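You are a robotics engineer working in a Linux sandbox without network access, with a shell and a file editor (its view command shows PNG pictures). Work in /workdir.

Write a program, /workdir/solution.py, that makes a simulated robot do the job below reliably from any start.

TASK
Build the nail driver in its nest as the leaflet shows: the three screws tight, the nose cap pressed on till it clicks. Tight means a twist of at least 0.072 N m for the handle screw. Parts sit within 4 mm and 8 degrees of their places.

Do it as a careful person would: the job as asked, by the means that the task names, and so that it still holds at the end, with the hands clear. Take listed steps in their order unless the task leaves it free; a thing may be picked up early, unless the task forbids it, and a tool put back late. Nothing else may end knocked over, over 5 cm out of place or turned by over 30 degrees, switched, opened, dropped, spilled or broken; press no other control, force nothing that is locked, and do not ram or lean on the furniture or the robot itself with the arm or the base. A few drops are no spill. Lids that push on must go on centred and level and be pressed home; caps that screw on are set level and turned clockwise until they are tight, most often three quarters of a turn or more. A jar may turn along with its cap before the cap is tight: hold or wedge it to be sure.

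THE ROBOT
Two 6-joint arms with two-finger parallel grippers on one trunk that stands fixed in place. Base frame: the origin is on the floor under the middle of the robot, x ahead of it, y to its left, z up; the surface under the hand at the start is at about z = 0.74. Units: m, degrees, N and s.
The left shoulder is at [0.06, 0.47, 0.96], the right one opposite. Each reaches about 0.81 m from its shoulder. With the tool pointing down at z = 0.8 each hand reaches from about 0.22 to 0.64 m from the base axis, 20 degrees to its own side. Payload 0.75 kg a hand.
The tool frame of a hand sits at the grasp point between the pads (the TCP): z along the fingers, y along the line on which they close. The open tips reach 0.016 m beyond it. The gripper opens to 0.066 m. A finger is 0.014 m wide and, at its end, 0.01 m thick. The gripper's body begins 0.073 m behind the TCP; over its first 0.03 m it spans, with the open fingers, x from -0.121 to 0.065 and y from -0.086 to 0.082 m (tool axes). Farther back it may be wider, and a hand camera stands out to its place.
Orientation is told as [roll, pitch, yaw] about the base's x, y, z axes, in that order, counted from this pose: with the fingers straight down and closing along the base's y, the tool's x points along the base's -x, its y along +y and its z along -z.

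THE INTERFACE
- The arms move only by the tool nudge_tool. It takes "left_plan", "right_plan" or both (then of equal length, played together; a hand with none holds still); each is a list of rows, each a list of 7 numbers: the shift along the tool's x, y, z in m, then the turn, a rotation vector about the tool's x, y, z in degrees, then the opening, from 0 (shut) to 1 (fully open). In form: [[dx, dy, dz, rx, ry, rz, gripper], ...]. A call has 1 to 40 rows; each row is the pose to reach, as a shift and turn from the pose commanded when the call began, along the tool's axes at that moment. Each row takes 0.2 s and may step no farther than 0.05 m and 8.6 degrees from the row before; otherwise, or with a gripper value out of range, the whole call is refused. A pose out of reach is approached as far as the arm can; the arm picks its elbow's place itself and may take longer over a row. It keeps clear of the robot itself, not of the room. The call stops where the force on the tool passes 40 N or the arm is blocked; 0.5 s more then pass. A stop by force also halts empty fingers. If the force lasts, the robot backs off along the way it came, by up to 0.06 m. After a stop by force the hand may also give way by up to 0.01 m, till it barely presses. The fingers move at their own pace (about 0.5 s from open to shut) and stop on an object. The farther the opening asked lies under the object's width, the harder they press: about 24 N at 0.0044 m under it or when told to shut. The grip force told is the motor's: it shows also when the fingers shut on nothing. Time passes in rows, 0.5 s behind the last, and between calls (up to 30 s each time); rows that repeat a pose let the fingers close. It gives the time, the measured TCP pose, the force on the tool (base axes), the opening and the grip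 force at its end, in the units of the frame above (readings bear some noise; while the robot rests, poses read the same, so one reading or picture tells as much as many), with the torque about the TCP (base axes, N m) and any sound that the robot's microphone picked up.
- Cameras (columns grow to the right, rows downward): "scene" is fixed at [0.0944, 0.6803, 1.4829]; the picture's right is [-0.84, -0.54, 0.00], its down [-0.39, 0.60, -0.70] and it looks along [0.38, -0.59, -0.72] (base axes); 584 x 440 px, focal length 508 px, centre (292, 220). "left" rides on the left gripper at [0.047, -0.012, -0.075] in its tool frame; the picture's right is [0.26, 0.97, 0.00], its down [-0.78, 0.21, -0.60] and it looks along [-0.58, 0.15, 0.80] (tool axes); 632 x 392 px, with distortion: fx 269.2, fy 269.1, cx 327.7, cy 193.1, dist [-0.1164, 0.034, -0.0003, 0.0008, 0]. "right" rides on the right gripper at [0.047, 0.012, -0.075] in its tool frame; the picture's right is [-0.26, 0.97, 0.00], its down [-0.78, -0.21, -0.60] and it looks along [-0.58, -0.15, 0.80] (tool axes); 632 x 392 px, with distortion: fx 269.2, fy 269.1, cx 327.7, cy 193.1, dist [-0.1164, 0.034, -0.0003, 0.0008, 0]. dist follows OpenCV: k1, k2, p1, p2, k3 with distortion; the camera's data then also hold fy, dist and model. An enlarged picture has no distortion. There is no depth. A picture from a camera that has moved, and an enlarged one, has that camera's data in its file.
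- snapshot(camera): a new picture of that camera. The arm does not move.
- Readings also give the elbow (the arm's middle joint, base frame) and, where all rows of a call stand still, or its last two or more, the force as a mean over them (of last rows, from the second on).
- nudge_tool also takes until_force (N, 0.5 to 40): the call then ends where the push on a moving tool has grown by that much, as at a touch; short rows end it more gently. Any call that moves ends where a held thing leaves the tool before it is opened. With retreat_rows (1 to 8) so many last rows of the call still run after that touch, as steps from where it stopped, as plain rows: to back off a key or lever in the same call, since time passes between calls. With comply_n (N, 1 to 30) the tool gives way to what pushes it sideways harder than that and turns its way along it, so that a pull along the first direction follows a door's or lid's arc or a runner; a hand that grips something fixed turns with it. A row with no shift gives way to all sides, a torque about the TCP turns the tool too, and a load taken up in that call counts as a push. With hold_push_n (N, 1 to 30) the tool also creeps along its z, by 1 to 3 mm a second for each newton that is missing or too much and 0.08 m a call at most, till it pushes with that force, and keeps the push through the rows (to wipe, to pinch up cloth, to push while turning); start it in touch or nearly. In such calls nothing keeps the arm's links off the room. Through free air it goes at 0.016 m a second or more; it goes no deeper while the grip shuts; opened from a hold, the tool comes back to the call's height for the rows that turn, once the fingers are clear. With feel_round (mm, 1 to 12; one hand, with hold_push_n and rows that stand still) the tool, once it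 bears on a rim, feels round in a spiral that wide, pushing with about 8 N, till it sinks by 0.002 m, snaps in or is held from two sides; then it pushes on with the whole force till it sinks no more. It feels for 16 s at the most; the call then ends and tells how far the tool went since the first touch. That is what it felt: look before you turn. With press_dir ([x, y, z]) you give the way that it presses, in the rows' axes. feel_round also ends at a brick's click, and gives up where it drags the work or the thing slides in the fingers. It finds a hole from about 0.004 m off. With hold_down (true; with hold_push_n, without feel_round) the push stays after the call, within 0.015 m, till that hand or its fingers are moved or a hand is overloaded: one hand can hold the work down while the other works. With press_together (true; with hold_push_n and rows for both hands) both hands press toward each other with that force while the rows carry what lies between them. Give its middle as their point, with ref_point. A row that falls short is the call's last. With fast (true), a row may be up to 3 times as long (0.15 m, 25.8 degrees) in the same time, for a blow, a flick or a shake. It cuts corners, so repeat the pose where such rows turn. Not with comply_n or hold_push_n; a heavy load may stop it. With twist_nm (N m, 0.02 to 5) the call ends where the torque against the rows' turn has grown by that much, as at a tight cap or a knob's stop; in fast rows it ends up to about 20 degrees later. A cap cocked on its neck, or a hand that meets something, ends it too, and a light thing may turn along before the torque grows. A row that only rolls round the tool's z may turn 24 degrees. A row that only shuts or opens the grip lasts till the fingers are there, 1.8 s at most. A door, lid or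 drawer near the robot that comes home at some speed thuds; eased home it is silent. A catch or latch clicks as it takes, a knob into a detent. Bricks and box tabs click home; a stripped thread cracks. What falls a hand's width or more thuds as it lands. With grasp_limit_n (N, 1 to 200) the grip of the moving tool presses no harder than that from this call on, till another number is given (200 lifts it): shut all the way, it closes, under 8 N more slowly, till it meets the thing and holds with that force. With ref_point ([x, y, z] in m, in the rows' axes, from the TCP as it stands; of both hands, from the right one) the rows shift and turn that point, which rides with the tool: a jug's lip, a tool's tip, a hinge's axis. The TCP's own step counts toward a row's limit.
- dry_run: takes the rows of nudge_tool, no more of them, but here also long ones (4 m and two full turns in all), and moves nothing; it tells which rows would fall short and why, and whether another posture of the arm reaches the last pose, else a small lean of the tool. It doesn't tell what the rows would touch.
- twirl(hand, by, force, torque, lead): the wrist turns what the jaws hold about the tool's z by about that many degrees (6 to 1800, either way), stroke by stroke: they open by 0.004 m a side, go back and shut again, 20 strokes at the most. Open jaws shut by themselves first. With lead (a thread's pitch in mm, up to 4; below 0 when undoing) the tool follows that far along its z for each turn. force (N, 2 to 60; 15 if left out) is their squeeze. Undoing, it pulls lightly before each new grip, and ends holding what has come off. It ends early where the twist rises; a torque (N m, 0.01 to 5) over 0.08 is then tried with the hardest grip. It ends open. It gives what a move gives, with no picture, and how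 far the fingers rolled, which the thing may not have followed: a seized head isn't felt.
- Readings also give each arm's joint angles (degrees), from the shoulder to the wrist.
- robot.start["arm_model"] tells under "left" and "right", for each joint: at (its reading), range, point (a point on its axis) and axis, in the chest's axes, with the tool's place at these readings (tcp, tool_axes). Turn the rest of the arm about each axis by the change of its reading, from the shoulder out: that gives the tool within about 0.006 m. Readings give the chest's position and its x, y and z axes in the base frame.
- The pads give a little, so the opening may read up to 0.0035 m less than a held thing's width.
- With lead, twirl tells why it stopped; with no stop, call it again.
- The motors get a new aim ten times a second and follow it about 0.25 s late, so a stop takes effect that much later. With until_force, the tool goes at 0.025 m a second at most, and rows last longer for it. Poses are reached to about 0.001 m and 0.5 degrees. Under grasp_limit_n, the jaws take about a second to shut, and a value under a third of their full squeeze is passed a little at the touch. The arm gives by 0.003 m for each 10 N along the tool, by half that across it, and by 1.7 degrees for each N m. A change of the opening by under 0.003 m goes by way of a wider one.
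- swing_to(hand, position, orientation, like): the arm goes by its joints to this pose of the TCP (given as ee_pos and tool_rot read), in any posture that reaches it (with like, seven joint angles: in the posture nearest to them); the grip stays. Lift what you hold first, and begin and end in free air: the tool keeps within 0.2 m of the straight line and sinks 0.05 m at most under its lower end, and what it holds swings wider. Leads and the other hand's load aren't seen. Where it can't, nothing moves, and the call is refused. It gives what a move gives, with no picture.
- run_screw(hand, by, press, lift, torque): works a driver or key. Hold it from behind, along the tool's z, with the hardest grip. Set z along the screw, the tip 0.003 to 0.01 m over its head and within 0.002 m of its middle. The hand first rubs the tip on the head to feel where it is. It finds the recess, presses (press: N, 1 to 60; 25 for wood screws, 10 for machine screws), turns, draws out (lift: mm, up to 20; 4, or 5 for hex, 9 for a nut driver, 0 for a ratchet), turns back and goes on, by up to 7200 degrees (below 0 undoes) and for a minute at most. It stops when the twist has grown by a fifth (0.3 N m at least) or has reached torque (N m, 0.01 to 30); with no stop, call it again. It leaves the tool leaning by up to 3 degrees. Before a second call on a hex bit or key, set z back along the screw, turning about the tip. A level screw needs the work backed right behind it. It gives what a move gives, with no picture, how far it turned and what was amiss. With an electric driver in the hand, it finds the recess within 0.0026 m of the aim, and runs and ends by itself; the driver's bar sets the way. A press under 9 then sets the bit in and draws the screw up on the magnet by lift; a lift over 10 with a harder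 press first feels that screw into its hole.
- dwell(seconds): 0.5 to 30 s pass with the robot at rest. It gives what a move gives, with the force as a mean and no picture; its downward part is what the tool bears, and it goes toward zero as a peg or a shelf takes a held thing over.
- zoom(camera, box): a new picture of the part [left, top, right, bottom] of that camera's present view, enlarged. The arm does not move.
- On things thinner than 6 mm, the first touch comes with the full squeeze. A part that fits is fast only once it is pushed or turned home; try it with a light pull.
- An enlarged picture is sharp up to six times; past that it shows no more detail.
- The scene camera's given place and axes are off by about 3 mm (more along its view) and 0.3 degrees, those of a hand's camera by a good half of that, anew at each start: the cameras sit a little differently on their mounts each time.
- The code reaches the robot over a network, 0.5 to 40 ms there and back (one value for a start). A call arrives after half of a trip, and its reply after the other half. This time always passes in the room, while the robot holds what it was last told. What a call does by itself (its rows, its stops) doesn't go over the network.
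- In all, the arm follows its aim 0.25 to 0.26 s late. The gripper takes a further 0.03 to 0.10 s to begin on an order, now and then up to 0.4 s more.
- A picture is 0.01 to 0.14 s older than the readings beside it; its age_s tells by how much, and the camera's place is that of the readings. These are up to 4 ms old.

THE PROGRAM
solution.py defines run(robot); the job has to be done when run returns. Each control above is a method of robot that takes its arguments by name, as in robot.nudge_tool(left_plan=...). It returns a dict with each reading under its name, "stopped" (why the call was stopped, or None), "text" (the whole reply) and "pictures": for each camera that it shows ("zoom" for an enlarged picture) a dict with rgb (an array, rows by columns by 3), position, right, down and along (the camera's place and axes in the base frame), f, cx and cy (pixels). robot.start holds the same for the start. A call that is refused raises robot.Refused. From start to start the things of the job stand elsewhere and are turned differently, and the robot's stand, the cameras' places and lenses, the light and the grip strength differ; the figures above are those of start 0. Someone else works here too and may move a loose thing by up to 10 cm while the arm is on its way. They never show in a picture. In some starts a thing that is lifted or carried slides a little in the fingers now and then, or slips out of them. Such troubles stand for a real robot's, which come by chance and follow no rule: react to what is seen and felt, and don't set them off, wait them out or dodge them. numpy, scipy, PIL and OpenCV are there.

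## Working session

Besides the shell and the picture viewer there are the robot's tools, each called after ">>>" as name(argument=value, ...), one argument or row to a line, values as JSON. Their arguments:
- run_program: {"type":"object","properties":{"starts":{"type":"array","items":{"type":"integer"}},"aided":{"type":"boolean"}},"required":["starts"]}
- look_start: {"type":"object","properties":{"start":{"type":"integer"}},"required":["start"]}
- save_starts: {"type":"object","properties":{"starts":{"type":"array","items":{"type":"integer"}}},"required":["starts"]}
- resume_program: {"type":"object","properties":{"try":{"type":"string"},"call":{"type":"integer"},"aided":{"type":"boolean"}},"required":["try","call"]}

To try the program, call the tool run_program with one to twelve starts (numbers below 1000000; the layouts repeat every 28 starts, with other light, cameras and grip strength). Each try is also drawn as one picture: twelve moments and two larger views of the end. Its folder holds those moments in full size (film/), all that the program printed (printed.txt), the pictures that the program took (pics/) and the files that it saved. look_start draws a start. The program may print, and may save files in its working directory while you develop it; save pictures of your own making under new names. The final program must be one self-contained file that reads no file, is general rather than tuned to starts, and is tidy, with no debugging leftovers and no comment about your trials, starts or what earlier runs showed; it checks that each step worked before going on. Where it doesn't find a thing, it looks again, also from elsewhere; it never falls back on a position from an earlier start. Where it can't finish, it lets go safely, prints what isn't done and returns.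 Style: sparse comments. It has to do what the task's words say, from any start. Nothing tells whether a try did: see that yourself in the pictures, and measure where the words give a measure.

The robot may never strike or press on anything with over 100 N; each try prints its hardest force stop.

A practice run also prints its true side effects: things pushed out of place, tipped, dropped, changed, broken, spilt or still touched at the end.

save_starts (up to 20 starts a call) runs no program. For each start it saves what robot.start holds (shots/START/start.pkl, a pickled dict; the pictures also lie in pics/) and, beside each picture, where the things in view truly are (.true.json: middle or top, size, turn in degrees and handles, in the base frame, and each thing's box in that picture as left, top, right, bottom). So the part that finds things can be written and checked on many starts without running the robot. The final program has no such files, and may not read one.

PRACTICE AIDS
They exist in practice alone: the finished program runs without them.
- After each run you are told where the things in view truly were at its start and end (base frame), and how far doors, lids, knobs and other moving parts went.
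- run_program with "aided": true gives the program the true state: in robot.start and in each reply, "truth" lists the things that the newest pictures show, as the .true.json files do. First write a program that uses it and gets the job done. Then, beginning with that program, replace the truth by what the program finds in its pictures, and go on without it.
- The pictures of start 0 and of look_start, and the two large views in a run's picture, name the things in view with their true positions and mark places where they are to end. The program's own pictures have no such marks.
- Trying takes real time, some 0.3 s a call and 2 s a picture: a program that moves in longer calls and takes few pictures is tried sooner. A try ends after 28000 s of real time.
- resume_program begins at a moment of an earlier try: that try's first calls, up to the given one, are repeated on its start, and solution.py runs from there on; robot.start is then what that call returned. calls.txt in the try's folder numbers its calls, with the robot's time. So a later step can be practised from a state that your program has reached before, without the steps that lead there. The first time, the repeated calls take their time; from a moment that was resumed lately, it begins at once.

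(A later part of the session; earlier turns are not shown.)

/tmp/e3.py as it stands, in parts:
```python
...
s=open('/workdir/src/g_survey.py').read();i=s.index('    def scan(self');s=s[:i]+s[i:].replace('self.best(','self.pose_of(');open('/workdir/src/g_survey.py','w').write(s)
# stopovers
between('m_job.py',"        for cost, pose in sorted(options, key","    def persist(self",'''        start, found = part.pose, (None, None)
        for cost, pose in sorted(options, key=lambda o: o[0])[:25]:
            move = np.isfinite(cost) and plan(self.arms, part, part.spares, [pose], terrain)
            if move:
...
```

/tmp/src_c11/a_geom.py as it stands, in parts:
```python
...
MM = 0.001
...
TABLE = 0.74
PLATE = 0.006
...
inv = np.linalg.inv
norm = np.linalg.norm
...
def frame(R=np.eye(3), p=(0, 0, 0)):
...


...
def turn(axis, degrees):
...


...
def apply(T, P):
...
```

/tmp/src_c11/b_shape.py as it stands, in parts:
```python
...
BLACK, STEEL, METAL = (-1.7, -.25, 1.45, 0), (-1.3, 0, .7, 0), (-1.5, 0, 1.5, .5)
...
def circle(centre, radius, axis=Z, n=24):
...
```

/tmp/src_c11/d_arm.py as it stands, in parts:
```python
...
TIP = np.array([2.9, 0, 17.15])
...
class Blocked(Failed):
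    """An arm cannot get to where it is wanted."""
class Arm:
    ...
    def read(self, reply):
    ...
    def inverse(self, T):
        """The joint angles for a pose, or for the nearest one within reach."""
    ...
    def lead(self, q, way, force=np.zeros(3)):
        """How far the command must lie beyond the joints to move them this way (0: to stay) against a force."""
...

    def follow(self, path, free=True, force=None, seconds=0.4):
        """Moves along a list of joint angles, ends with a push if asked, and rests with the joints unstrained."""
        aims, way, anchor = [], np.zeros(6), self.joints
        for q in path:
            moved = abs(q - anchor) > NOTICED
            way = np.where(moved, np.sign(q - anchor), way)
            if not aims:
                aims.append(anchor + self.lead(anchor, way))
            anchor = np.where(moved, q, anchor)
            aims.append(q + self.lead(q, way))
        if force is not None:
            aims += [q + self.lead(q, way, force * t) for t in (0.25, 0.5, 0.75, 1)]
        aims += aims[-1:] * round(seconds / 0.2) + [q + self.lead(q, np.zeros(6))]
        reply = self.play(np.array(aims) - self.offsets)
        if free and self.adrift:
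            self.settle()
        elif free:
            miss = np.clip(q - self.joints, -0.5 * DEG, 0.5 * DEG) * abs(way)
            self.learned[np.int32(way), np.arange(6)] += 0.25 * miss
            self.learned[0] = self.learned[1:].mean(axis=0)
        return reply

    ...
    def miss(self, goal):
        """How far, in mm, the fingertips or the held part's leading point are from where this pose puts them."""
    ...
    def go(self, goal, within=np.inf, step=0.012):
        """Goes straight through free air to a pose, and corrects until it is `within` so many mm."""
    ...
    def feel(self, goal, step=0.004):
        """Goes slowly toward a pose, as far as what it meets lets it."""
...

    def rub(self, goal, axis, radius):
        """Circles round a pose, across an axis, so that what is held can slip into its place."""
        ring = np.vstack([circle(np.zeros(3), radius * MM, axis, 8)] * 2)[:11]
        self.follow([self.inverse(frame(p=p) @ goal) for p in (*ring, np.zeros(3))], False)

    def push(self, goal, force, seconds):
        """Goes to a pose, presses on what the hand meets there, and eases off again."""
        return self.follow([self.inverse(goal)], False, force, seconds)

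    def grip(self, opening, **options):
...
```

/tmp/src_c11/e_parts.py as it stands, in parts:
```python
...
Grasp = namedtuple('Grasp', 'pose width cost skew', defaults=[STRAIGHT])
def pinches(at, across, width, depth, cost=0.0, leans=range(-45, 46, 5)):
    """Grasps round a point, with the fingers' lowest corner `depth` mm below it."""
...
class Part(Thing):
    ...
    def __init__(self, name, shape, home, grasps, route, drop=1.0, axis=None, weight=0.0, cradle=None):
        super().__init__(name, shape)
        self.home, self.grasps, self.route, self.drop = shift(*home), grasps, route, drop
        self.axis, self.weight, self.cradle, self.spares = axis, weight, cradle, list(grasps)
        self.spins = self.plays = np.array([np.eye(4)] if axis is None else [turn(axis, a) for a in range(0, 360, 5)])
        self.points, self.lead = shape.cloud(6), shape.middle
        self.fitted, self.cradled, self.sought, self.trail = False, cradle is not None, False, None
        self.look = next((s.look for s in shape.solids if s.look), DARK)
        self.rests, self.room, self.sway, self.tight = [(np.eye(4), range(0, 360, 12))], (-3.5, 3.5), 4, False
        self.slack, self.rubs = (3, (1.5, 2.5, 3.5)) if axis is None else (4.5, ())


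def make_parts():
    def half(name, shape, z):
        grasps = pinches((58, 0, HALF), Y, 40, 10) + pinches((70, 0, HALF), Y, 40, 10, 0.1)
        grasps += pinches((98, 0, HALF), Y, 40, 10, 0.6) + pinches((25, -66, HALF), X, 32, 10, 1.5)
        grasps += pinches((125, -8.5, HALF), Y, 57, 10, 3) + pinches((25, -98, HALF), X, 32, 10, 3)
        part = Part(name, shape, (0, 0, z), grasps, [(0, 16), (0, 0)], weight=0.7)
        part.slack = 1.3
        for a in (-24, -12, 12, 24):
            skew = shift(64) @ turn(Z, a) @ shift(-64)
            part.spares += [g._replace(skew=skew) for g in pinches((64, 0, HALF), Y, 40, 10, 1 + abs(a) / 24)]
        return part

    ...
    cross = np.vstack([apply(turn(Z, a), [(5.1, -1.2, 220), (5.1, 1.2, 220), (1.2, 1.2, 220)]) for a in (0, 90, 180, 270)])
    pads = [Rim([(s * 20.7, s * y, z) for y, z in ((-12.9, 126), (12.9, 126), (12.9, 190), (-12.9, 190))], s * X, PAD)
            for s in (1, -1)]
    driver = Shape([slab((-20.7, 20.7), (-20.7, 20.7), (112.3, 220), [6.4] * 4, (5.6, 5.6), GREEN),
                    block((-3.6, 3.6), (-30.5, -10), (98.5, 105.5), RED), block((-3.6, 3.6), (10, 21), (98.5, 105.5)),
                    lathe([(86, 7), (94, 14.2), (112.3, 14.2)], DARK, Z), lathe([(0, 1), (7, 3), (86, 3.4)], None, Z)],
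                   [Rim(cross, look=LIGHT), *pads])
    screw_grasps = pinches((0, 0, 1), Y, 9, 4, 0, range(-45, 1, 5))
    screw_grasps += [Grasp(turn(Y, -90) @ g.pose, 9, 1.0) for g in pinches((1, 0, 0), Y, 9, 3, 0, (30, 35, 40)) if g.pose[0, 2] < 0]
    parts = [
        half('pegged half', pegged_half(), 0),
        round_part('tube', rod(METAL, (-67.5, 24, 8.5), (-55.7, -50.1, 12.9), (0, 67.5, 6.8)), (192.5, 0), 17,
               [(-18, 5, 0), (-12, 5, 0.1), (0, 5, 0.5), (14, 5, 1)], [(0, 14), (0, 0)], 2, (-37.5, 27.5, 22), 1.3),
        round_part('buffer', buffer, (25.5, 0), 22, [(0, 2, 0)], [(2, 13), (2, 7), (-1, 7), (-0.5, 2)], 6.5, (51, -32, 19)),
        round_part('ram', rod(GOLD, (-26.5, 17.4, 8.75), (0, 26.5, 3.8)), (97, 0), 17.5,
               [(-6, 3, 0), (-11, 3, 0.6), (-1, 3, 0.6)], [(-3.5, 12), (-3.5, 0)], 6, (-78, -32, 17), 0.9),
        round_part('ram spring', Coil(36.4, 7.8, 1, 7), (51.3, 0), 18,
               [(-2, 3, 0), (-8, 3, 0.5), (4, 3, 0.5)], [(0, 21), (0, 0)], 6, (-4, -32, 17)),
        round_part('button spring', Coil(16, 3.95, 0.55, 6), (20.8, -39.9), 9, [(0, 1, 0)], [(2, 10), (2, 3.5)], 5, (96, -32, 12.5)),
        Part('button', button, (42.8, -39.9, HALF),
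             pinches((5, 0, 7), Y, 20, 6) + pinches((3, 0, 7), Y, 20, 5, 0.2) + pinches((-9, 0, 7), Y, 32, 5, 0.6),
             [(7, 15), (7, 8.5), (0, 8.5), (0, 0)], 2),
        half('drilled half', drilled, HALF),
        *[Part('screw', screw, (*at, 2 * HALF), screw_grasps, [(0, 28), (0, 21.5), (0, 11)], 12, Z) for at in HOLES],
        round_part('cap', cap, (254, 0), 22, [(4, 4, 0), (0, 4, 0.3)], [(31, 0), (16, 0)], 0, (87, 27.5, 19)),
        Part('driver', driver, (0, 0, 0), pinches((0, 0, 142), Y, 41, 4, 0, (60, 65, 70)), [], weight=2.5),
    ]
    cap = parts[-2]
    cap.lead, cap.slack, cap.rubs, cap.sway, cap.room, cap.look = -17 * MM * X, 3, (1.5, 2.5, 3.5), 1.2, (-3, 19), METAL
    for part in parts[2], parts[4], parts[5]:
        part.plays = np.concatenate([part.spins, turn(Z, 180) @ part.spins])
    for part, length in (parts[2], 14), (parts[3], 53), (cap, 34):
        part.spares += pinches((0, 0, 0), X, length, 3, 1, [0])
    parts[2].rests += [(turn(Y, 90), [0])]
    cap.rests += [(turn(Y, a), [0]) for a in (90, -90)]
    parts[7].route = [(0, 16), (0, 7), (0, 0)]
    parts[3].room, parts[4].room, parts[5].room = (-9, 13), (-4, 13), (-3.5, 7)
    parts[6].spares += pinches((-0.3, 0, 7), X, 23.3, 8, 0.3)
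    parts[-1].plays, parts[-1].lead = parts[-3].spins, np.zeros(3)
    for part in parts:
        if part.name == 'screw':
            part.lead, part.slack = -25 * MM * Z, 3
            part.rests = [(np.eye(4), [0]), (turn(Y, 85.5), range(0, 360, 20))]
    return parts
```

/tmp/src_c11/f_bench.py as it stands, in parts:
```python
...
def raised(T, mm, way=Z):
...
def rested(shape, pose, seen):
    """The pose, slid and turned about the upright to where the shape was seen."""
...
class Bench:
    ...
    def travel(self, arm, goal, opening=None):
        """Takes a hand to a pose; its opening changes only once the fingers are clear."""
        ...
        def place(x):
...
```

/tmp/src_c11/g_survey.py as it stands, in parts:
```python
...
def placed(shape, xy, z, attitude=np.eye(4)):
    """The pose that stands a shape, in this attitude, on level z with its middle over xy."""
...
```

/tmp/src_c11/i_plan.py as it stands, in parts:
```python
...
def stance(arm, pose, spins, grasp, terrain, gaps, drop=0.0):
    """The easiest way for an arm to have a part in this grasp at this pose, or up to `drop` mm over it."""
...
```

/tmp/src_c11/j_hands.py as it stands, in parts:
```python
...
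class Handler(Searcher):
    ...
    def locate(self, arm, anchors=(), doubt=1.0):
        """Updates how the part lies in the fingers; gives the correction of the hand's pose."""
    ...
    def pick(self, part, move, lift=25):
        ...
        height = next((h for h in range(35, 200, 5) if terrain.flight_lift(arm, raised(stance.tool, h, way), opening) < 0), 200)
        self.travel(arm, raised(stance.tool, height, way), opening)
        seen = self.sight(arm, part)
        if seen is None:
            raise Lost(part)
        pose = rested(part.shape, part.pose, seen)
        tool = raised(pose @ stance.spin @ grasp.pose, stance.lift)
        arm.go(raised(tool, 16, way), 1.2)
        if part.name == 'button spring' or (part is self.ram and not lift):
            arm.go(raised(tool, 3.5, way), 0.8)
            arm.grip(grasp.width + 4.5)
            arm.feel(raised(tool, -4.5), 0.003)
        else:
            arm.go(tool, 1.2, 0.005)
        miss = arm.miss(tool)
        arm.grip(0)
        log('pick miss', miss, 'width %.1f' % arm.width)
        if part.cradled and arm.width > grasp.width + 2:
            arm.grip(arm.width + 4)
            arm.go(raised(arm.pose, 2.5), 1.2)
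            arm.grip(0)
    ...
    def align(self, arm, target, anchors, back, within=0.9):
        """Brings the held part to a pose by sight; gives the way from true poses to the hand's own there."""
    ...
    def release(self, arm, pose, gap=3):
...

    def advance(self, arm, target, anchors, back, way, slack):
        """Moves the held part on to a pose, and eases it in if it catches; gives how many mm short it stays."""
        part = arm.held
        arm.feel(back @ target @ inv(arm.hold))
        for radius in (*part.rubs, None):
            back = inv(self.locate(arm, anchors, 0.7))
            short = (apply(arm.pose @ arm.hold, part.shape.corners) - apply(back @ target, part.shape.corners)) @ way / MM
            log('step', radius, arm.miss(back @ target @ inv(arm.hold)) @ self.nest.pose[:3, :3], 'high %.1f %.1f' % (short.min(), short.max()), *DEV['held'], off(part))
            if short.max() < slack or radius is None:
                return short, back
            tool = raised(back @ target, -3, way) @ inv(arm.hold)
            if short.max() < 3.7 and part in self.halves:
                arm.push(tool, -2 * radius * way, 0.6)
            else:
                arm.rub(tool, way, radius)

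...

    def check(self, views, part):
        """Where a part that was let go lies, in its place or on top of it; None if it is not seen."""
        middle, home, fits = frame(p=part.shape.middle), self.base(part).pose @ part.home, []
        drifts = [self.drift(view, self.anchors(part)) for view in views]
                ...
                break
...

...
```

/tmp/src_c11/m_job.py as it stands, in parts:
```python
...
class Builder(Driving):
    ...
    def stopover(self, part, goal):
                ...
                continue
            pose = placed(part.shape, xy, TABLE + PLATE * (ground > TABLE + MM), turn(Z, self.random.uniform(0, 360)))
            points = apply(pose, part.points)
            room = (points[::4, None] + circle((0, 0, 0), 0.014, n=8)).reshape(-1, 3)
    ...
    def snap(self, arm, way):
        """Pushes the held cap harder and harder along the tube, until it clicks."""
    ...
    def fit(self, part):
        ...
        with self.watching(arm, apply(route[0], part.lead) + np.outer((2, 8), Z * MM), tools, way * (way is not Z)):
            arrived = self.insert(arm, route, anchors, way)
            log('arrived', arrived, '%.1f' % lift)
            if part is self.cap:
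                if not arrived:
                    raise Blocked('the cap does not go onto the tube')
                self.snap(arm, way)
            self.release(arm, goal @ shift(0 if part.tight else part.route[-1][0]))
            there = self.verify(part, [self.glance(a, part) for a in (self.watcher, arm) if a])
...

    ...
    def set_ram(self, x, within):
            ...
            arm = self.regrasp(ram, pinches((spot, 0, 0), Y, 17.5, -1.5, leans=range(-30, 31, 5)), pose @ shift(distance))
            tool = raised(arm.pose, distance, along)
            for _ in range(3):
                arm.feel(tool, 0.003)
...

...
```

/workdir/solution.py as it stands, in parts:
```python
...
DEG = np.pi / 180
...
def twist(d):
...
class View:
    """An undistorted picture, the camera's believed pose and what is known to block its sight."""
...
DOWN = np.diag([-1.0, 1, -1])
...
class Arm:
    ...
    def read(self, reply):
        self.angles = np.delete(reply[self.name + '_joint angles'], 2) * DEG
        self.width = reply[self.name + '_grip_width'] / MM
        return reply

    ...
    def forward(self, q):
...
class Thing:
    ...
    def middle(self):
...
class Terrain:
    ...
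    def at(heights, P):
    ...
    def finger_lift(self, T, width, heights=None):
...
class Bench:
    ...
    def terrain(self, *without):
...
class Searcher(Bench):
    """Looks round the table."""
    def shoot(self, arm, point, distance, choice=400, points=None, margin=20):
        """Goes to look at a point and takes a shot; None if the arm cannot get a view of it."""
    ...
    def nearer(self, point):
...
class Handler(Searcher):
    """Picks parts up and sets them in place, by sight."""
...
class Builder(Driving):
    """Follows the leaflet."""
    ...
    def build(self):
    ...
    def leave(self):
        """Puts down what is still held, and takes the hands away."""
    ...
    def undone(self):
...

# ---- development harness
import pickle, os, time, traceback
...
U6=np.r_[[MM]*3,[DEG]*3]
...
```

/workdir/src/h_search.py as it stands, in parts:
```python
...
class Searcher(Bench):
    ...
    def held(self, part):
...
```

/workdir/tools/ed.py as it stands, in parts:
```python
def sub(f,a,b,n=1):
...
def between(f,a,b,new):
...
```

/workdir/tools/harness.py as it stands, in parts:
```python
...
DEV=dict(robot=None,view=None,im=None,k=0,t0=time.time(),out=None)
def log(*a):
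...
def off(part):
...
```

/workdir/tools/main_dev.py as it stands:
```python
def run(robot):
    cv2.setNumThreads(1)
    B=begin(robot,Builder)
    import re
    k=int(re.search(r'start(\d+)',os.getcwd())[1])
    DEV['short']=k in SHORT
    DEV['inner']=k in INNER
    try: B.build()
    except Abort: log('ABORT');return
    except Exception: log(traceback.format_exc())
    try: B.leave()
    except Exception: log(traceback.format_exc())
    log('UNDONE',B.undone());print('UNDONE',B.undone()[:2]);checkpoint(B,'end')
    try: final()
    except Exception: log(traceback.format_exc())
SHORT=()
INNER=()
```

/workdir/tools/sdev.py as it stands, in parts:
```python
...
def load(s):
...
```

```bash
cd /workdir && rm -rf /tmp/src_c13 && cp -r src /tmp/src_c13 && cat > /tmp/q/e1.py <<'EOF'
exec(open('/workdir/tools/ed.py').read())
sub('d_arm.py','def follow(self, path, free=True, force=None, seconds=0.4):','def follow(self, path, free=True, force=None, seconds=0.4, bearing=np.zeros(3)):')
sub('d_arm.py','aims.append(q + self.lead(q, way))','aims.append(q + self.lead(q, way, bearing))')
between('d_arm.py','    def rub(self','    def push(self','''    def rub(self, goal):
        """Circles wider and wider round a pose with a light push; tells whether what is held has slipped in."""
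        height = self.pose[2, 3]
        for radius in (1.5, 2.3, 3.1, 3.9, 4.8):
            ring = np.vstack([circle(-MM * Z, radius * MM, Z, 10)] * 2)[:14]
            poses = [frame(p=p) @ goal @ turn(Z, np.sin(1.1 * k + 3 * radius)) for k, p in enumerate(ring)]
            self.follow([self.inverse(T) for T in poses], False, seconds=0.2, bearing=-1.5 * Z)
            log('rub', radius, (self.pose - goal)[:3, 3] / MM, '%.1f' % ((height - self.pose[2, 3]) / MM))
            if self.pose[2, 3] < height - 1.6 * MM:
                return True
        return False

''')
sub('e_parts.py',"        self.slack, self.rubs = (3, (1.5, 2.5, 3.5)) if axis is None else (4.5, ())\n","        self.slack = 3.7 if axis is None else 4.2\n")
sub('e_parts.py',"        part.slack = 1.3\n","")
sub('e_parts.py',"cap.lead, cap.slack, cap.rubs, cap.sway, cap.room, cap.look = -17 * MM * X, 3, (1.5, 2.5, 3.5), 1.2, (-3, 19), METAL","cap.lead, cap.slack, cap.sway, cap.room, cap.look = -17 * MM * X, 3, 1.2, (-3, 19), METAL")
sub('e_parts.py',"[(7, 15), (7, 8.5), (0, 8.5), (0, 0)], 2)","[(7, 15), (7, 9), (-0.7, 9), (-0.7, 0)], 2)")
sub('e_parts.py',"""    screw_grasps += [Grasp(turn(Y, -90) @ g.pose, 9, 1.0) for g in pinches((1, 0, 0), Y, 9, 3, 0, (30, 35, 40)) if g.pose[0, 2] < 0]
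""","""    lying = [Grasp(turn(Y, -90) @ g.pose, 9, 1.0) for g in pinches((-1.5, 0, 0), Y, 9, 3, 0, range(-20, 41, 5))]
    screw_grasps += [g for g in lying if g.pose[0, 0] * g.pose[2, 2] > 0 and g.pose[2, 2] < -0.49]
""")
sub('e_parts.py',"""            part.lead, part.slack = -25 * MM * Z, 3
""","""            part.lead, part.slack, part.spares = -25 * MM * Z, 3, screw_grasps + lying
""")
sub('j_hands.py',"""        if part.name == 'button spring' or (part is self.ram and not lift):
            arm.go(raised(tool, 3.5, way), 0.8)
            arm.grip(grasp.width + 4.5)
            arm.feel(raised(tool, -4.5), 0.003)
""","""        if np.ptp(apply(pose, part.shape.corners)[:, 2]) < 0.012 or (part is self.ram and not lift):
            hemmed = part.cradled or not lift
            arm.go(raised(tool, 3.5, way), 0.8)
            if hemmed:
                arm.grip(grasp.width + 4.5)
            arm.feel(raised(tool, -4.5 if hemmed else -6 - stance.lift), 0.003)
""")
between('j_hands.py','    def advance(self','    def check(self','''    def short(self, arm, pose, way):
        """How many mm each corner of the held part has still to go, against a way, to get to a pose."""
        corners = arm.held.shape.corners
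        return (apply(arm.pose @ arm.hold, corners) - apply(pose, corners)) @ way / MM

    def advance(self, arm, target, anchors, back, way, last):
        """Moves the held part on to a pose, easing it in if it catches; gives whether it is there, and the new `back`."""
        part = arm.held
        seating = last and part in self.halves
        for force in (3, 5, 7, 0):
            arm.feel(back @ target @ inv(arm.hold))
            back = inv(self.locate(arm, anchors, 0.7))
            tool, short = back @ target @ inv(arm.hold), self.short(arm, back @ target, way)
            aside = norm(np.cross(arm.miss(tool), way))
            log('step', force, arm.miss(tool) @ self.nest.pose[:3, :3], 'high %.1f %.1f' % (short.min(), short.max()), *DEV['held'], off(part))
            if not force or (short.max() < (1.3 if seating else 2.7) and aside < 2.3):
                break
            if short.max() > part.slack:
                if not (last and part.axis is None and arm.rub(raised(tool, short.mean()))):
                    break
            elif seating:
                arm.push(raised(tool, -3), -force * Z, 0.6)
        return short.max() < part.slack and aside < 3.2, back

    def insert(self, arm, route, anchors, way):
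        """Takes the held part along a route, and starts over where it stays caught."""
        part, back = arm.held, inv(self.locate(arm, anchors))
        log('over', self.watcher and self.watcher.name, *DEV['held'])
        for _ in range(6):
            back = self.align(arm, route[0], anchors, back, 1.6 if 'ram' in part.name else 0.9)
            for target in route[1:]:
                there, back = self.advance(arm, target, anchors, back, way, target is route[-1])
                if not there:
                    arm.go(raised(arm.pose, -self.short(arm, back @ route[0], way).min(), way))
                    break
            else:
                return
        raise Blocked('the %s catches on its way in' % part.name)

    def set_down(self, part, move, pose):
        """Stands the held part on a level place."""
        arm, pose = move.arm, pose @ move.places[0].spin
        self.travel(arm, raised(pose, 20) @ inv(arm.hold))
        if part.name != 'screw':
            self.locate(arm)
            log('set down', *DEV['held'])
        arm.go(raised(pose, 5) @ inv(arm.hold), 1.0)
        arm.feel(raised(pose, -1.5) @ inv(arm.hold), 0.002)
        log('set down', arm.miss(pose @ inv(arm.hold)))
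        self.release(arm, rested(part.shape, pose, arm.pose @ arm.hold))

''')
sub('m_job.py',"""            arrived = self.insert(arm, route, anchors, way)
            log('arrived', arrived, '%.1f' % lift)
            if part is self.cap:
                if not arrived:
                    raise Blocked('the cap does not go onto the tube')
                self.snap(arm, way)
""","""            self.insert(arm, route, anchors, way)
            log('arrived', True, '%.1f' % lift)
            if part is self.cap:
                self.snap(arm, way)
""")
sub('m_job.py',"            tool = raised(arm.pose, distance, along)\n","            tool = raised(raised(arm.pose, distance, along), -2.5)\n")
sub('m_job.py',"""            pose = placed(part.shape, xy, TABLE + PLATE * (ground > TABLE + MM), turn(Z, self.random.uniform(0, 360)))
""","""            attitude = frame(part.pose[:3, :3]) if part.name == 'screw' and self.random.random() < 0.5 else np.eye(4)
            pose = placed(part.shape, xy, TABLE + PLATE * (ground > TABLE + MM), turn(Z, self.random.uniform(0, 360)) @ attitude)
""")
EOF
python3 /tmp/q/e1.py && grep -n "def circle" -A8 src/b_shape.py && grep -n "def placed" -A8 src/*.py && cat > /tmp/q/t1.py <<'EOF'
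__name__='x'
exec(open('/tmp/f21.py').read())
P=make_parts();s=P[8]
old=[Grasp(turn(Y, -90) @ g.pose, 9, 1.0) for g in pinches((1, 0, 0), Y, 9, 3, 0, (30, 35, 40)) if g.pose[0, 2] < 0]
for g in old: print('old',g.pose[:3,0].round(2),g.pose[:3,2].round(2),(apply(g.pose,TIP*MM)/MM).round(1))
for g in s.grasps[::1]:
    if g.cost: print('new',g.pose[:3,0].round(2),g.pose[:3,2].round(2),(apply(g.pose,TIP*MM)/MM).round(1))
for g in s.spares[len(s.grasps):]: print('sp',g.pose[:3,0].round(2),g.pose[:3,2].round(2))
EOF
python3 /tmp/q/t1.py
```

```text
130:def circle(centre, radius, axis=Z, n=24):
131-    a = np.arange(n)[:, None] * 2 * np.pi / n
132-    u = unit(np.cross(axis, (0.6, 0.8, 0.01)))
133-    return np.asarray(centre) + radius * (np.cos(a) * u + np.sin(a) * np.cross(axis, u))
134-
135-
136-def lathe(profile, look=None, axis=X, at=(0, 0, 0)):
137-    return Solid(np.vstack([circle(at + s * axis, r, axis) for s, r in profile]), look)
138-
src/g_survey.py:8:def placed(shape, xy, z, attitude=np.eye(4)):
src/g_survey.py-9-    """The pose that stands a shape, in this attitude, on level z with its middle over xy."""
src/g_survey.py-10-    low = apply(attitude, shape.corners)[:, 2].min()
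src/g_survey.py-11-    return frame(p=np.r_[xy - apply(attitude, shape.middle)[:2], z - low]) @ attitude
src/g_survey.py-12-
src/g_survey.py-13-
src/g_survey.py-14-def joined(*members):
src/g_survey.py-15-    """One shape from (shape, pose) pairs."""
src/g_survey.py-16-    return Shape([Solid(apply(T, s.corners) / MM, s.look)
old [-0.5   0.   -0.87] [ 0.87  0.   -0.5 ] [ 0.5  0.  -2. ]
old [-0.57  0.   -0.82] [ 0.82  0.   -0.57] [ 0.1  0.  -1.9]
old [-0.64  0.   -0.77] [ 0.77  0.   -0.64] [-0.2  0.  -1.7]
new [-0.5   0.   -0.87] [ 0.87  0.   -0.5 ] [ 0.5  0.  -4.5]
new [-0.57  0.   -0.82] [ 0.82  0.   -0.57] [ 0.1  0.  -4.4]
new [-0.64  0.   -0.77] [ 0.77  0.   -0.64] [-0.2  0.  -4.2]
sp [ 0.34  0.   -0.94] [0.94 0.   0.34]
sp [ 0.26  0.   -0.97] [0.97 0.   0.26]
sp [ 0.17  0.   -0.98] [0.98 0.   0.17]
sp [ 0.09  0.   -1.  ] [1.   0.   0.09]
sp [-0.  0. -1.] [ 1.  0. -0.]
sp [-0.09  0.   -1.  ] [ 1.    0.   -0.09]
sp [-0.17  0.   -0.98] [ 0.98  0.   -0.17]
sp [-0.26  0.   -0.97] [ 0.97  0.   -0.26]
sp [-0.34  0.   -0.94] [ 0.94  0.   -0.34]
sp [-0.42  0.   -0.91] [ 0.91  0.   -0.42]
sp [-0.5   0.   -0.87] [ 0.87  0.   -0.5 ]
sp [-0.57  0.   -0.82] [ 0.82  0.   -0.57]
sp [-0.64  0.   -0.77] [ 0.77  0.   -0.64]
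sp [0.34 0.   0.94] [ 0.94  0.   -0.34]
sp [0.26 0.   0.97] [ 0.97  0.   -0.26]
sp [0.17 0.   0.98] [ 0.98  0.   -0.17]
sp [0.09 0.   1.  ] [ 1.    0.   -0.09]
sp [0. 0. 1.] [ 1.  0. -0.]
sp [-0.09  0.    1.  ] [1.   0.   0.09]
sp [-0.17  0.    0.98] [0.98 0.   0.17]
sp [-0.26  0.    0.97] [0.97 0.   0.26]
sp [-0.34  0.    0.94] [0.94 0.   0.34]
sp [-0.42  0.    0.91] [0.91 0.   0.42]
sp [-0.5   0.    0.87] [0.87 0.   0.5 ]
sp [-0.57  0.    0.82] [0.82 0.   0.57]
sp [-0.64  0.    0.77] [0.77 0.   0.64]
```

```bash
cd /workdir && grep -n -A22 "CHECKPOINT screw2" runs/041_start170/log.txt | cut -c1-200; grep -n "sight screw" -A3 runs/041_start170/log.txt | cut -c1-170 | tail -22
```

```text
264:998 4019s CHECKPOINT screw2 cpu 490 {'swing_to': 4, 'nudge_tool': 2517, 'zoom': 798}
265-998 4020s PLAN screw ('right', 4.87, 6, 4.0, array([ 0.65,  0.  , -0.76]), array([-0.71,  0.  , -0.71]))
266-1000 4025s sight screw 0.51 [-0.3   0.13 -2.07 -2.74  0.02  0.22]
267-1011 4037s pick miss [-1.44  1.99 -3.2 ] width 0.0
268-1013 4041s LOST screw Lost  [([0.318, -0.011, 0.774], 0, 167.0), ([0.384, -0.118, 0.774], 0, 9.0), ([0.325, -0.141, 0.749], 84, -43.0)]
269-1013 4041s FIND screw [ 322.25 -142.8   748.64]
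270-1020 4067s inspect screw [ 322.25 -142.8   755.  ] 3 0.21 (array([ 301.9 , -166.76,  748.64]), array([-1. ,  0. ,  0.1]))
271-1036 4099s inspect screw [344.   -34.   748.64] 2 0.55 (array([346.06, -27.92, 748.64]), array([-1. ,  0. ,  0.1]))
272-1042 4116s inspect screw [ 422.   -154.    759.55] 2 0.31 (array([ 445.75, -171.86,  759.55]), array([0., 0., 1.]))
273-1049 4138s inspect screw [ 436.   -182.    748.64] 5 0.46 (array([ 436.52, -191.4 ,  748.64]), array([-1. ,  0. ,  0.1]))
274-1050 4142s ABORT
18:99 428s sight screw 0.73 [ 0.97  0.07  0.09  0.06 -0.02 -0.05]
19-105 439s pick miss [ 0.24 -0.11 -0.58] width 7.7
20-110 470s set down [0.76 0.8 ] [-0.56 -0.1  -1.99  1.04 -8.69  0.09]
21-114 482s set down [-0.66 -1.58 -0.03]
--
232:885 3777s sight screw 0.77 [ 0.08  0.53 -0.07  0.13 -0.01 -4.99]
233-888 3780s pick miss [ 0.77  0.33 -0.21] width 7.7
234-893 3801s over left [0.96 0.82] [-0.7  -0.09  0.77  0.55  0.38  0.04]
235-900 3812s align [ 2.79 -2.57 -2.08] [0.91 0.75] [ 0.07 -0.01  0.03  0.15  0.3   0.01]
--
246:926 3879s sight screw 0.79 [ 1.61 -0.52  0.13  0.05 -0.03  0.1 ]
247-934 3888s pick miss [-0.05  0.55  0.3 ] width 7.9
248-939 3905s over left [0.77 0.87] [ 1.09  0.97 -2.25 -0.63 -0.77  0.2 ]
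249-943 3912s align [-0.84  0.3   1.24] [0.8  0.89] [ 0.19  0.05 -0.07  0.02 -0.45  0.03]
--
266:1000 4025s sight screw 0.51 [-0.3   0.13 -2.07 -2.74  0.02  0.22]
267-1011 4037s pick miss [-1.44  1.99 -3.2 ] width 0.0
268-1013 4041s LOST screw Lost  [([0.318, -0.011, 0.774], 0, 167.0), ([0.384, -0.118, 0.774], 0, 9.0), ([0.325, -0.141, 0.749], 84, -43.0)]
269-1013 4041s FIND screw [ 322.25 -142.8   748.64]
```

```bash
cd /workdir && cat > /tmp/q/e2.py <<'EOF'
exec(open('/workdir/tools/ed.py').read())
sub('e_parts.py',"pinches((-1.5, 0, 0), Y, 9, 3, 0, range(-20, 41, 5))","pinches((0, 0, 0), Y, 9, 3, 0, range(-20, 41, 5))")
sub('e_parts.py',"if g.pose[0, 0] * g.pose[2, 2] > 0 and g.pose[2, 2] < -0.49]","if g.pose[2, 0] < 0 and g.pose[2, 2] < -0.49]")
sub('j_hands.py',"""            hemmed = part.cradled or not lift
            arm.go(raised(tool, 3.5, way), 0.8)
            if hemmed:
                arm.grip(grasp.width + 4.5)
            arm.feel(raised(tool, -4.5 if hemmed else -6 - stance.lift), 0.003)
""","""            arm.go(raised(tool, 3.5, way), 0.8)
            if part.cradled or not lift:
                arm.grip(grasp.width + 4.5)
            arm.feel(raised(tool, np.clip(terrain.finger_lift(tool, opening) - 3, -8, -4.5)), 0.003)
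""")
EOF
python3 /tmp/q/e2.py && python3 /tmp/q/t1.py | grep new; tools/build.sh tools/harness.py tools/main_dev.py; python3 tools/lint.py solution.py; grep -n "rubs\|arrived" src/*.py; cat tools/sum.py; sed -n 1,60p tools/sdev.py
```

```text
new [-0.5   0.   -0.87] [ 0.87  0.   -0.5 ] [ 0.5  0.  -3. ]
new [-0.57  0.   -0.82] [ 0.82  0.   -0.57] [ 0.1  0.  -2.9]
new [-0.64  0.   -0.77] [ 0.77  0.   -0.64] [-0.2  0.  -2.7]
undefined set()
self attrs set()
unused {'run', '_', 'restore', '__getattr__'}
src/m_job.py:166:            log('arrived', True, '%.1f' % lift)
import sys,re,glob,os
for d in sys.argv[1:]:
    out=[];steps=0;arr=''
    if not os.path.exists(d+'/log.txt'): print(d,'no log');continue
    for l in open(d+'/log.txt'):
        w=l.split()
        if len(w)<3 or not w[0].isdigit():
            if re.match(r'\w*(Error|Failed|Refused|Lost|Blocked)|\S*\.(Failed|Refused|Blocked|Lost|\w*Error)',l): out.append('!!'+l.strip()[:70])
            continue
        k=w[2];r=' '.join(w[3:])
        if k=='step': steps+=1
        elif k=='arrived': arr='' if w[3] in('True','None') else ' notarr'
        elif k=='STOP': out.append('slip' if 'left the tool' in l else 'F40' if 'force' in l[:150] else 'stop')
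        elif k=='TRUTH' and not r.startswith('['):
            m=re.match(r'(.*?) (True|False|None|np.\S+) \[(.*?)\] (.*)',r)
            if m: out.append('%s@%s(%d%s%s %s)'%(m[1].replace(' spring','S').replace(' half',''),w[0],steps,arr,'' if m[2]=='True' else ' there'+m[2],re.sub(r' y\S+','',m[4]).replace(' ','').replace('t',' t').replace('T-','').replace('T','').replace('.0','')));steps=0;arr=''
        elif k=='ASIDE': out.append('aside:'+r.split(' (')[0].rsplit(' ',1)[0].replace(' spring','S'))
        elif k=='LOST': out.append('LOST@%s:'%w[0]+r.split(' Lost')[0].split(' [')[0].replace(' spring','S'))
        elif k in('BLOCKED','REFUSED','ABORT','SLIDE'): out.append(k.lower())
        elif k=='FOUND' and r!='[]': out.append('missing'+r)
        elif k=='peck': out.append('p')
        elif k=='tip': out.append('P')
        elif k=='put': out.append('back')
        elif k=='snap': out.append('snap')
        elif k=='UNDONE': out.append('END@%s %s %s'%(w[0],w[1],'OK' if r=='[]' else 'undone'))
    c=[]
    for o in out:
        if c and c[-1][0]==o: c[-1][1]+=1
        else: c.append([o,1])
    print(d.split('start')[1]+':',' '.join(o+('*%d'%n if n>1 else '') for o,n in c))
exec(open('/workdir/tools/dev.py').read())
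class Stub:
    def __init__(s): s.start=pickle.load(open('/workdir/shots/0/start.pkl','rb'))
LOGS={int(f.split('start')[1].split('/')[0]):f for f in sorted(glob.glob('/workdir/runs/01[34]_start*/log.pkl'))}
def load(s):
    log=pickle.load(open(LOGS[s],'rb'));B=Bench(Stub());T={}
    for l in log:
        a=getattr(B,l['arm']);a.mount=l['mount'];p=l['pic']
        if p['rgb'].ndim<3: p['rgb']=cv2.imdecode(p['rgb'],1)
        B.shots.append(Shot(a,l['angles'],l['width'],p))
        for t in l['truth']:
            L=T.setdefault(t['name'],[])
            if not any(np.allclose(t['centre'],u['centre'],atol=.003) for u in L): L.append(t)
    return B,T
def truenest(T):
    st=T['striker stand'][0]['centre'] if 'striker stand' in T else T['rusty striker'][0]['centre']
    return flat(st[0]+.02,st[1]-.515,.746,-np.pi/2)
def calibrated(s):
    B,T=load(s);f='/tmp/cal%d.pkl'%s
    import os
    if not os.path.exists(f):
        Survey(B).find_nest();pickle.dump((B.left.offsets,B.right.offsets,B.nest.pose),open(f,'wb'))
    B.left.offsets,B.right.offsets,B.nest.pose=pickle.load(open(f,'rb'));return B,T
def picture(S,z):
    return np.dstack([S.mosaic(z,[v.soft[...,c]-10 for v in S.views]) for c in range(3)])[::-1,::-1]
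def truepose(t,name):
    c=np.array(t['centre']);y=t.get('yaw',0)*DEG
    if 'half' in name: return flat(c[0],c[1],TABLE,y)@shift(-75,42.5)
    return flat(*c,y)
```

```bash
cd /workdir && cat tools/dev.py | head -30; sed -n 1,60p src/c_view.py; grep -n "def \|^class " src/c_view.py src/g_survey.py
```

```text
import sys,time,pickle,glob; sys.path.insert(0,'/workdir/tools'); sys.path.insert(0,'/workdir/src')
from viz import save,grid,ortho
from scipy.spatial import cKDTree
for f in sorted(glob.glob('/workdir/src/[a-y]_*.py')): exec(compile(open(f).read(),f,'exec'))
np.set_printoptions(precision=2,suppress=True,linewidth=200)
U6=np.r_[[MM]*3,[DEG]*3]
def draw(v,shape,pose,col=(0,255,0),im=None,gain=None,gap=3):
    if im is None:
        gain=gain or min(2.5,130/np.median(v.rgb[...,0]))
        im=np.clip(v.rgb*float(gain),0,255).astype(np.uint8)
    _,uv,n,_=v.edges(shape,inv(v.pose)@pose,gap)
    for p in uv: im[int(round(p[1])),int(round(p[0]))]=col
    return im
def campose(p): return frame(Rotation.from_matrix(np.array([p['right'],p['down'],p['along']]).T).as_matrix(),p['position'])
def bundle(make,par,items,rounds=6,sig=2.0,wide=(4,2),fixed=()):
    """items: [view,pose,prior pose,cov,*args]; refines dict par of make(par,*args)"""
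    keys=[k for k in par if k not in fixed];par=dict(par);p0=np.array([par[k] for k in keys],float)
    for w in np.geomspace(*wide,rounds):
        A=np.eye(len(keys))/sig**2;b=(p0-[par[k] for k in keys])/sig**2;gs=[];cache={}
        for it in items:
            v,T,prior,cov=it[:4];a=tuple(it[4:])
            if a not in cache: cache[a]=[make(par,*a)]+[make({**par,k:par[k]+.05},*a) for k in keys]
            S=cache[a][0]
            T,_,g=v.fit(S,prior,cov,w,T);it[1]=T;gs.append(g);C=inv(v.pose)@T
            P,uv,n,looks=v.edges(S,C)
            if len(P)<8: continue
            off=np.arange(-w-1,w+1.01,.25);s=v.strength(uv,n,looks,off)
            k=np.argmax(np.sqrt(np.maximum(s,0))*np.exp(-(off/w/1.5)**2)*(s>=np.roll(s,1,1))*(s>np.roll(s,-1,1)),1);miss=off[k]
            wt=np.clip((s[np.arange(len(k)),k]-.02)/.08,0,1)/(1+(miss/(.5*w))**2)**2/2
            seen=apply(C,P);sl=np.c_[n,-np.sum(n*seen[:,:2],1)/seen[:,2]]*v.f/seen[:,2:]@C[:3,:3];J=np.c_[sl,np.cross(P,sl)]

# ---------------------------------------------------------------- pictures

def agreement(fall, looks):
    """How well the falls of log RGB (points, colours, rows, columns) across edge points agree with their looks."""
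    shown = np.einsum('ncvu,nc->nvu', fall, np.float32(looks[:, :3]))
    shown, plain = shown / (abs(shown) + 0.08), looks[:, 3] > 0
    contrast = np.sqrt(np.einsum('ncvu,ncvu->nvu', fall[plain], fall[plain]))
    shown[plain] += contrast / (contrast + 0.16) * (1 - np.maximum(shown[plain], 0))
    return shown


class View:
    """An undistorted picture, the camera's believed pose and what is known to block its sight."""

    def __init__(self, picture, pose, blockers=()):
        self.rgb = np.ascontiguousarray(picture['rgb'])
        self.soft = cv2.GaussianBlur(self.rgb.astype(np.float32), (0, 0), 0.7) + 10
        self.f, self.centre = picture['f'], np.array([picture['cx'], picture['cy']]) - 0.5
        self.size = np.array(self.rgb.shape[1::-1])
        self.pose = pose
        self.blockers = []
        for shape, T in blockers:
            uv = self.project(apply(T, shape.corners))
            self.blockers.append((shape, inv(T) @ pose, uv.min(axis=0) - 5, uv.max(axis=0) + 5))

    def pixels(self, P):
        """Pixels of points given in the camera's frame."""
        return self.centre + self.f * P[..., :2] / np.maximum(P[..., 2:], 1e-3)

    def project(self, P):
        return self.pixels(apply(inv(self.pose), P))

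    def sample(self, pixels):
        pixels = np.float32(pixels)
        return cv2.remap(self.soft, pixels[..., 0], pixels[..., 1], cv2.INTER_LINEAR, borderMode=cv2.BORDER_REPLICATE)

    def free(self, P, subject=None):
        """Which points of the camera's frame are in the picture and not hidden by anything but the subject."""
        uv = self.pixels(P)
        ok = (P[:, 2] > 0.02) & (uv > 2).all(axis=1) & (uv < self.size - 3).all(axis=1)
        for shape, back, low, high in self.blockers:
            behind = ok & (uv > low).all(axis=1) & (uv < high).all(axis=1)
            if shape is not subject and behind.any():
                nearer = P[behind] - 5 * MM * unit(P[behind])
                ok[behind] = ~shape.hides(back[:3, 3], apply(back, nearer), 0.7 * MM)
        return ok

    def edges(self, shape, T, gap=5):
        """Edge points of the shape at T (camera's frame), their pixels, outward normals and looks."""
        step, rows = gap * np.clip(apply(T, shape.corners)[:, 2].mean(), 0.07, 3) / self.f, []
        for member, M in shape.members:
            line = member.edges(T @ M, step)
            line = line[self.free(apply(T @ M, line[:, :3]), member)]
            rows.append(np.c_[apply(M, line[:, :3]), line[:, 3:6] @ M[:3, :3].T, line[:, 6:]])
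        rows = np.vstack(rows)
        uv = self.pixels(apply(T, rows[:, :3]))
        along = unit(self.pixels(apply(T, rows[:, :3] + 1e-4 * rows[:, 3:6])) - uv)
        return rows[:, :3], uv, np.c_[-along[:, 1], along[:, 0]], rows[:, 6:]

src/c_view.py:4:def agreement(fall, looks):
src/c_view.py:13:class View:
src/c_view.py:16:    def __init__(self, picture, pose, blockers=()):
src/c_view.py:27:    def pixels(self, P):
src/c_view.py:31:    def project(self, P):
src/c_view.py:34:    def sample(self, pixels):
src/c_view.py:38:    def free(self, P, subject=None):
src/c_view.py:49:    def edges(self, shape, T, gap=5):
src/c_view.py:61:    def strength(self, uv, normals, looks, offsets):
src/c_view.py:70:    def fit(self, shape, pose, cov, reach=8, start=None):
src/c_view.py:101:    def search(self, shape, poses, reach):
src/c_view.py:126:    def sees(self, shape, pose):
src/c_view.py:134:    def track(self, shape, poses, cov, reach):
src/c_view.py:142:    def covered(self, solids):
src/c_view.py:152:    def clear(self):
src/g_survey.py:8:def placed(shape, xy, z, attitude=np.eye(4)):
src/g_survey.py:14:def joined(*members):
src/g_survey.py:20:class Survey:
src/g_survey.py:23:    def __init__(self, bench, shots):
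src/g_survey.py:28:    def mosaic(self, z, images):
src/g_survey.py:41:    def tinted(self, look, enough):
src/g_survey.py:53:    def plate(self, view):
src/g_survey.py:57:    def specks(self):
src/g_survey.py:67:    def spots(self, images, heights, size, count):
src/g_survey.py:78:    def best_views(self, shape, pose, count):
src/g_survey.py:84:    def examine(self, shape, poses, reach, doubt=(1, 0.2)):
src/g_survey.py:104:    def best(self, shape, groups, reach, **options):
src/g_survey.py:113:    def pose_of(self, shape, groups, reach, enough=0.6, **options):
src/g_survey.py:118:    def scan(self, part, point, reach):
src/g_survey.py:148:    def table_edge(self):
src/g_survey.py:152:    def find_nest(self):
src/g_survey.py:158:    def find_leaflet(self):
src/g_survey.py:169:    def find_driver(self):
src/g_survey.py:175:    def find_board(self):
src/g_survey.py:184:    def find_stand(self):
src/g_survey.py:188:    def candidates(self, part, count):
src/g_survey.py:203:    def find_part(self, part):
```

```bash
cd /workdir && cat > tools/mock.py <<'EOF'
# usage: mock.py FILE STATE.pkl [seed] [trouble]   -- runs the job's logic on an ideal robot with stubbed vision
import sys,pickle,time,traceback,collections
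src=open(sys.argv[1]).read().split('# ---- development harness')[0]
G={'__name__':'sol'};exec(compile(src,sys.argv[1],'exec'),G);globals().update({k:v for k,v in G.items() if k[:2]!='__'})
rng=np.random.default_rng(int(sys.argv[3]) if len(sys.argv)>3 else 0);trouble=float(sys.argv[4]) if len(sys.argv)>4 else 0
np.set_printoptions(precision=2,suppress=True,linewidth=200)
seen=collections.Counter()
def log(*a):
    seen[a[0].split()[0]]+=1
    if a[0] in('LOST','ASIDE','BLOCKED','FIND') or len(sys.argv)>5: print(R.n,*[str(x)[:70] for x in a])
G.update(log=log,show=lambda *a:0,tr=lambda p:'',off=lambda p:'',bit=lambda:'',said=lambda r:'',checkpoint=lambda *a:0,DEV={},U6=np.r_[[MM]*3,[DEG]*3])
class Robot:
    class Refused(Exception): pass
    def __init__(s): s.start=pickle.load(open('/workdir/shots/0/start.pkl','rb'));s.r=dict(s.start);s.n=0;s.cmd={};s.want=None;s.t=0
    def arm(s,n): return getattr(B,n)
    def put(s,n,T):
        a=s.arm(n);s.cmd[n]=T;q=a.inverse(T);q0=q-a.lead(q+a.offsets,np.zeros(6));q0=q-a.lead(q0+a.offsets,np.zeros(6))
        q0=q0+rng.normal(size=6)*.04*DEG
        if s.force: q0=a.inverse(frame(p=s.force)@a.forward(q0)) if 0 else q0
        s.r[n+'_joint angles']=np.insert(q0/DEG,2,0)
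    force=0
    def reply(s,text=''): s.n+=1;s.t+=3;return {**s.r,'time':s.t,'stopped':None,'text':text}
    def swing_to(s,hand,position,orientation):
        s.put(hand,frame(Rotation.from_euler('xyz',orientation,degrees=True).as_matrix()@DOWN,position));return s.reply()
    def nudge_tool(s,**k):
        n='left' if 'left_plan' in k else 'right';rows=np.array(k[n+'_plan'],float);a=s.arm(n)
        assert len(rows)<=40 and np.isfinite(rows).all() and 0<=rows[:,6].min() and rows[:,6].max()<=1
        s.put(n,s.cmd.get(n,a.forward(a.aim))@twist(np.r_[rows[-1,:3],rows[-1,3:6]*DEG]))
        w=rows[-1,6]*66
        if w==0: w=a.width if a.held else s.want-1
        if (w!=rows[-1,6]*66) and rng.random()<trouble*.01: w=0
        s.r[n+'_grip_width']=w*MM
        return s.reply('snap' if a.held is B.cap and rng.random()<.2 and sys._getframe(4).f_code.co_name=='snap' else '')
    def zoom(s,camera,box):
        s.n+=1;return {'pictures':{'zoom':dict(rgb=np.zeros((8,8,3),np.uint8),f=500,cx=4,cy=4)}}
def track(self,shape,poses,cov,reach):
    T=poses[0];who=sys._getframe(1).f_code.co_name
    if who=='locate' and rng.random()<trouble*.1: T=frame(p=Z*5*MM)@T
    elif who=='locate': T=frame(p=rng.normal(size=3)*.2*MM)@T
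    if who in('check','sight','rise') and rng.random()<trouble*.1: return T,cov,.2
    return T,cov/2,.8
View.track=track
R=Robot();st=pickle.load(open(sys.argv[2],'rb'))
def first_look(self):
    global B;B=self
    for t,d in zip(B.things,st['things']): t.__dict__.update(d)
    for a,d in zip(B.arms,st['arms']):
        a.__dict__.update({k:v for k,v in d.items() if k!='held'});R.r[a.name+'_joint angles']=np.insert(a.angles/DEG,2,0)
    B.floor,B.edge=st['B']['floor'],st['B']['edge'];B.active=st['active'] and getattr(B,st['active'])
Searcher.first_look=first_look
def inspect(self,part,point):
    self.shoot(self.nearer(point),point,.2)
    xy=point[:2] if self.terrain(part).at(self.terrain(part).wide,point[:2])<TABLE+.007 else B.nest.middle[:2]+(-.13,-.2)
    return .8,placed(part.shape,xy,TABLE)
Searcher.inspect=inspect
def take_stock(self,shots):
    for t,d in zip(B.things,st['things']):
        if t.pose is None and not getattr(t,'fitted',0) and not self.held(t): t.pose=d['pose']
Searcher.take_stock=take_stock
pick0=Handler.pick
def pick(self,part,move,*a): R.want=move.grasp.width;return pick0(self,part,move,*a)
Handler.pick=pick
t=time.time()
if 'run' in G: G['run'](R)
else:
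    B=Builder(R)
    try: B.build()
    except Failed as e: print('FAILED',e)
    B.leave();print('undone',B.undone())
print('calls',R.n,'%.0fs'%(time.time()-t),dict(seen))
EOF
(python3 tools/mock.py solution.py runs/041_start189/state_looked.pkl 0 0 2>&1 | tail -20) & (python3 tools/mock.py solution.py runs/041_start170/state_looked.pkl 1 1 2>&1 | tail -30); wait
```

```text
0 ASIDE screw 0 ('right', array([ 143.76, -102.51,   14.45]))
11 FIND screw [ 306.12 -130.88  760.45]
16 LOST pegged half Lost  
16 FIND pegged half [340.59 149.11 751.  ]
52 LOST tube Lost  
52 FIND tube [ 537.89 -204.8   762.  ]
418 LOST driver Lost  
418 FIND driver [ 375.4  -119.01  887.33  375.76 -119.84  885.21]
430 LOST driver Lost  
430 FIND driver [ 388.47 -431.8   856.  ]
442 LOST driver Lost  
442 FIND driver [ 388.47 -431.8   856.  ]
539 LOST cap Lost  
558 LOST cap Lost  
undone []
calls 586 24s {'FOUND': 1, 'stopover': 1, 'ASIDE': 1, 'sight': 25, 'pick': 20, 'set': 1, 'TRUTH': 19, 'FIND': 6, 'PLAN': 14, 'LOST': 7, 'lifted': 11, 'over': 12, 'align': 22, 'step': 21, 'arrived': 11, 'check': 15, 'SLIDE': 6, 'drag': 2, 'rise': 9, 'aim': 4, 'peck': 4, 'press': 25, 'tip': 3, 'put': 2, 'snap': 7}
48 ASIDE buffer 0 ('right', array([238.41, -61.66,   5.  ]))
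62 FIND buffer [404.11 -72.73 751.  ]
133 ASIDE ram spring 0 ('right', array([232.59, -71.53,   2.8 ]))
148 FIND ram spring [393.67 -66.51 748.8 ]
187 ASIDE button spring 0 ('right', array([226.7 , -71.19,  -1.5 ]))
203 FIND button spring [394.82 -60.83 744.5 ]
232 ASIDE button 0 ('right', array([236.37, -78.18,   1.  ]))
246 FIND button [387.6  -70.87 747.  ]
362 ASIDE screw 0 ('right', array([131.43, -87.62,   3.54]))
377 FIND screw [378.48  34.17 749.54]
509 ASIDE cap 0 None
FAILED the cap is out of reach
undone ['the cap is not in its place', 'the cap has not clicked']
calls 510 94s {'FOUND': 1, 'PLAN': 12, 'sight': 19, 'pick': 19, 'lifted': 13, 'over': 11, 'align': 17, 'step': 19, 'arrived': 11, 'check': 10, 'TRUTH': 18, 'stopover': 5, 'ASIDE': 6, 'set': 9, 'FIND': 5, 'SLIDE': 2, 'drag': 2, 'rise': 9, 'aim': 4, 'peck': 4, 'press': 21, 'tip': 3, 'put': 2}
```

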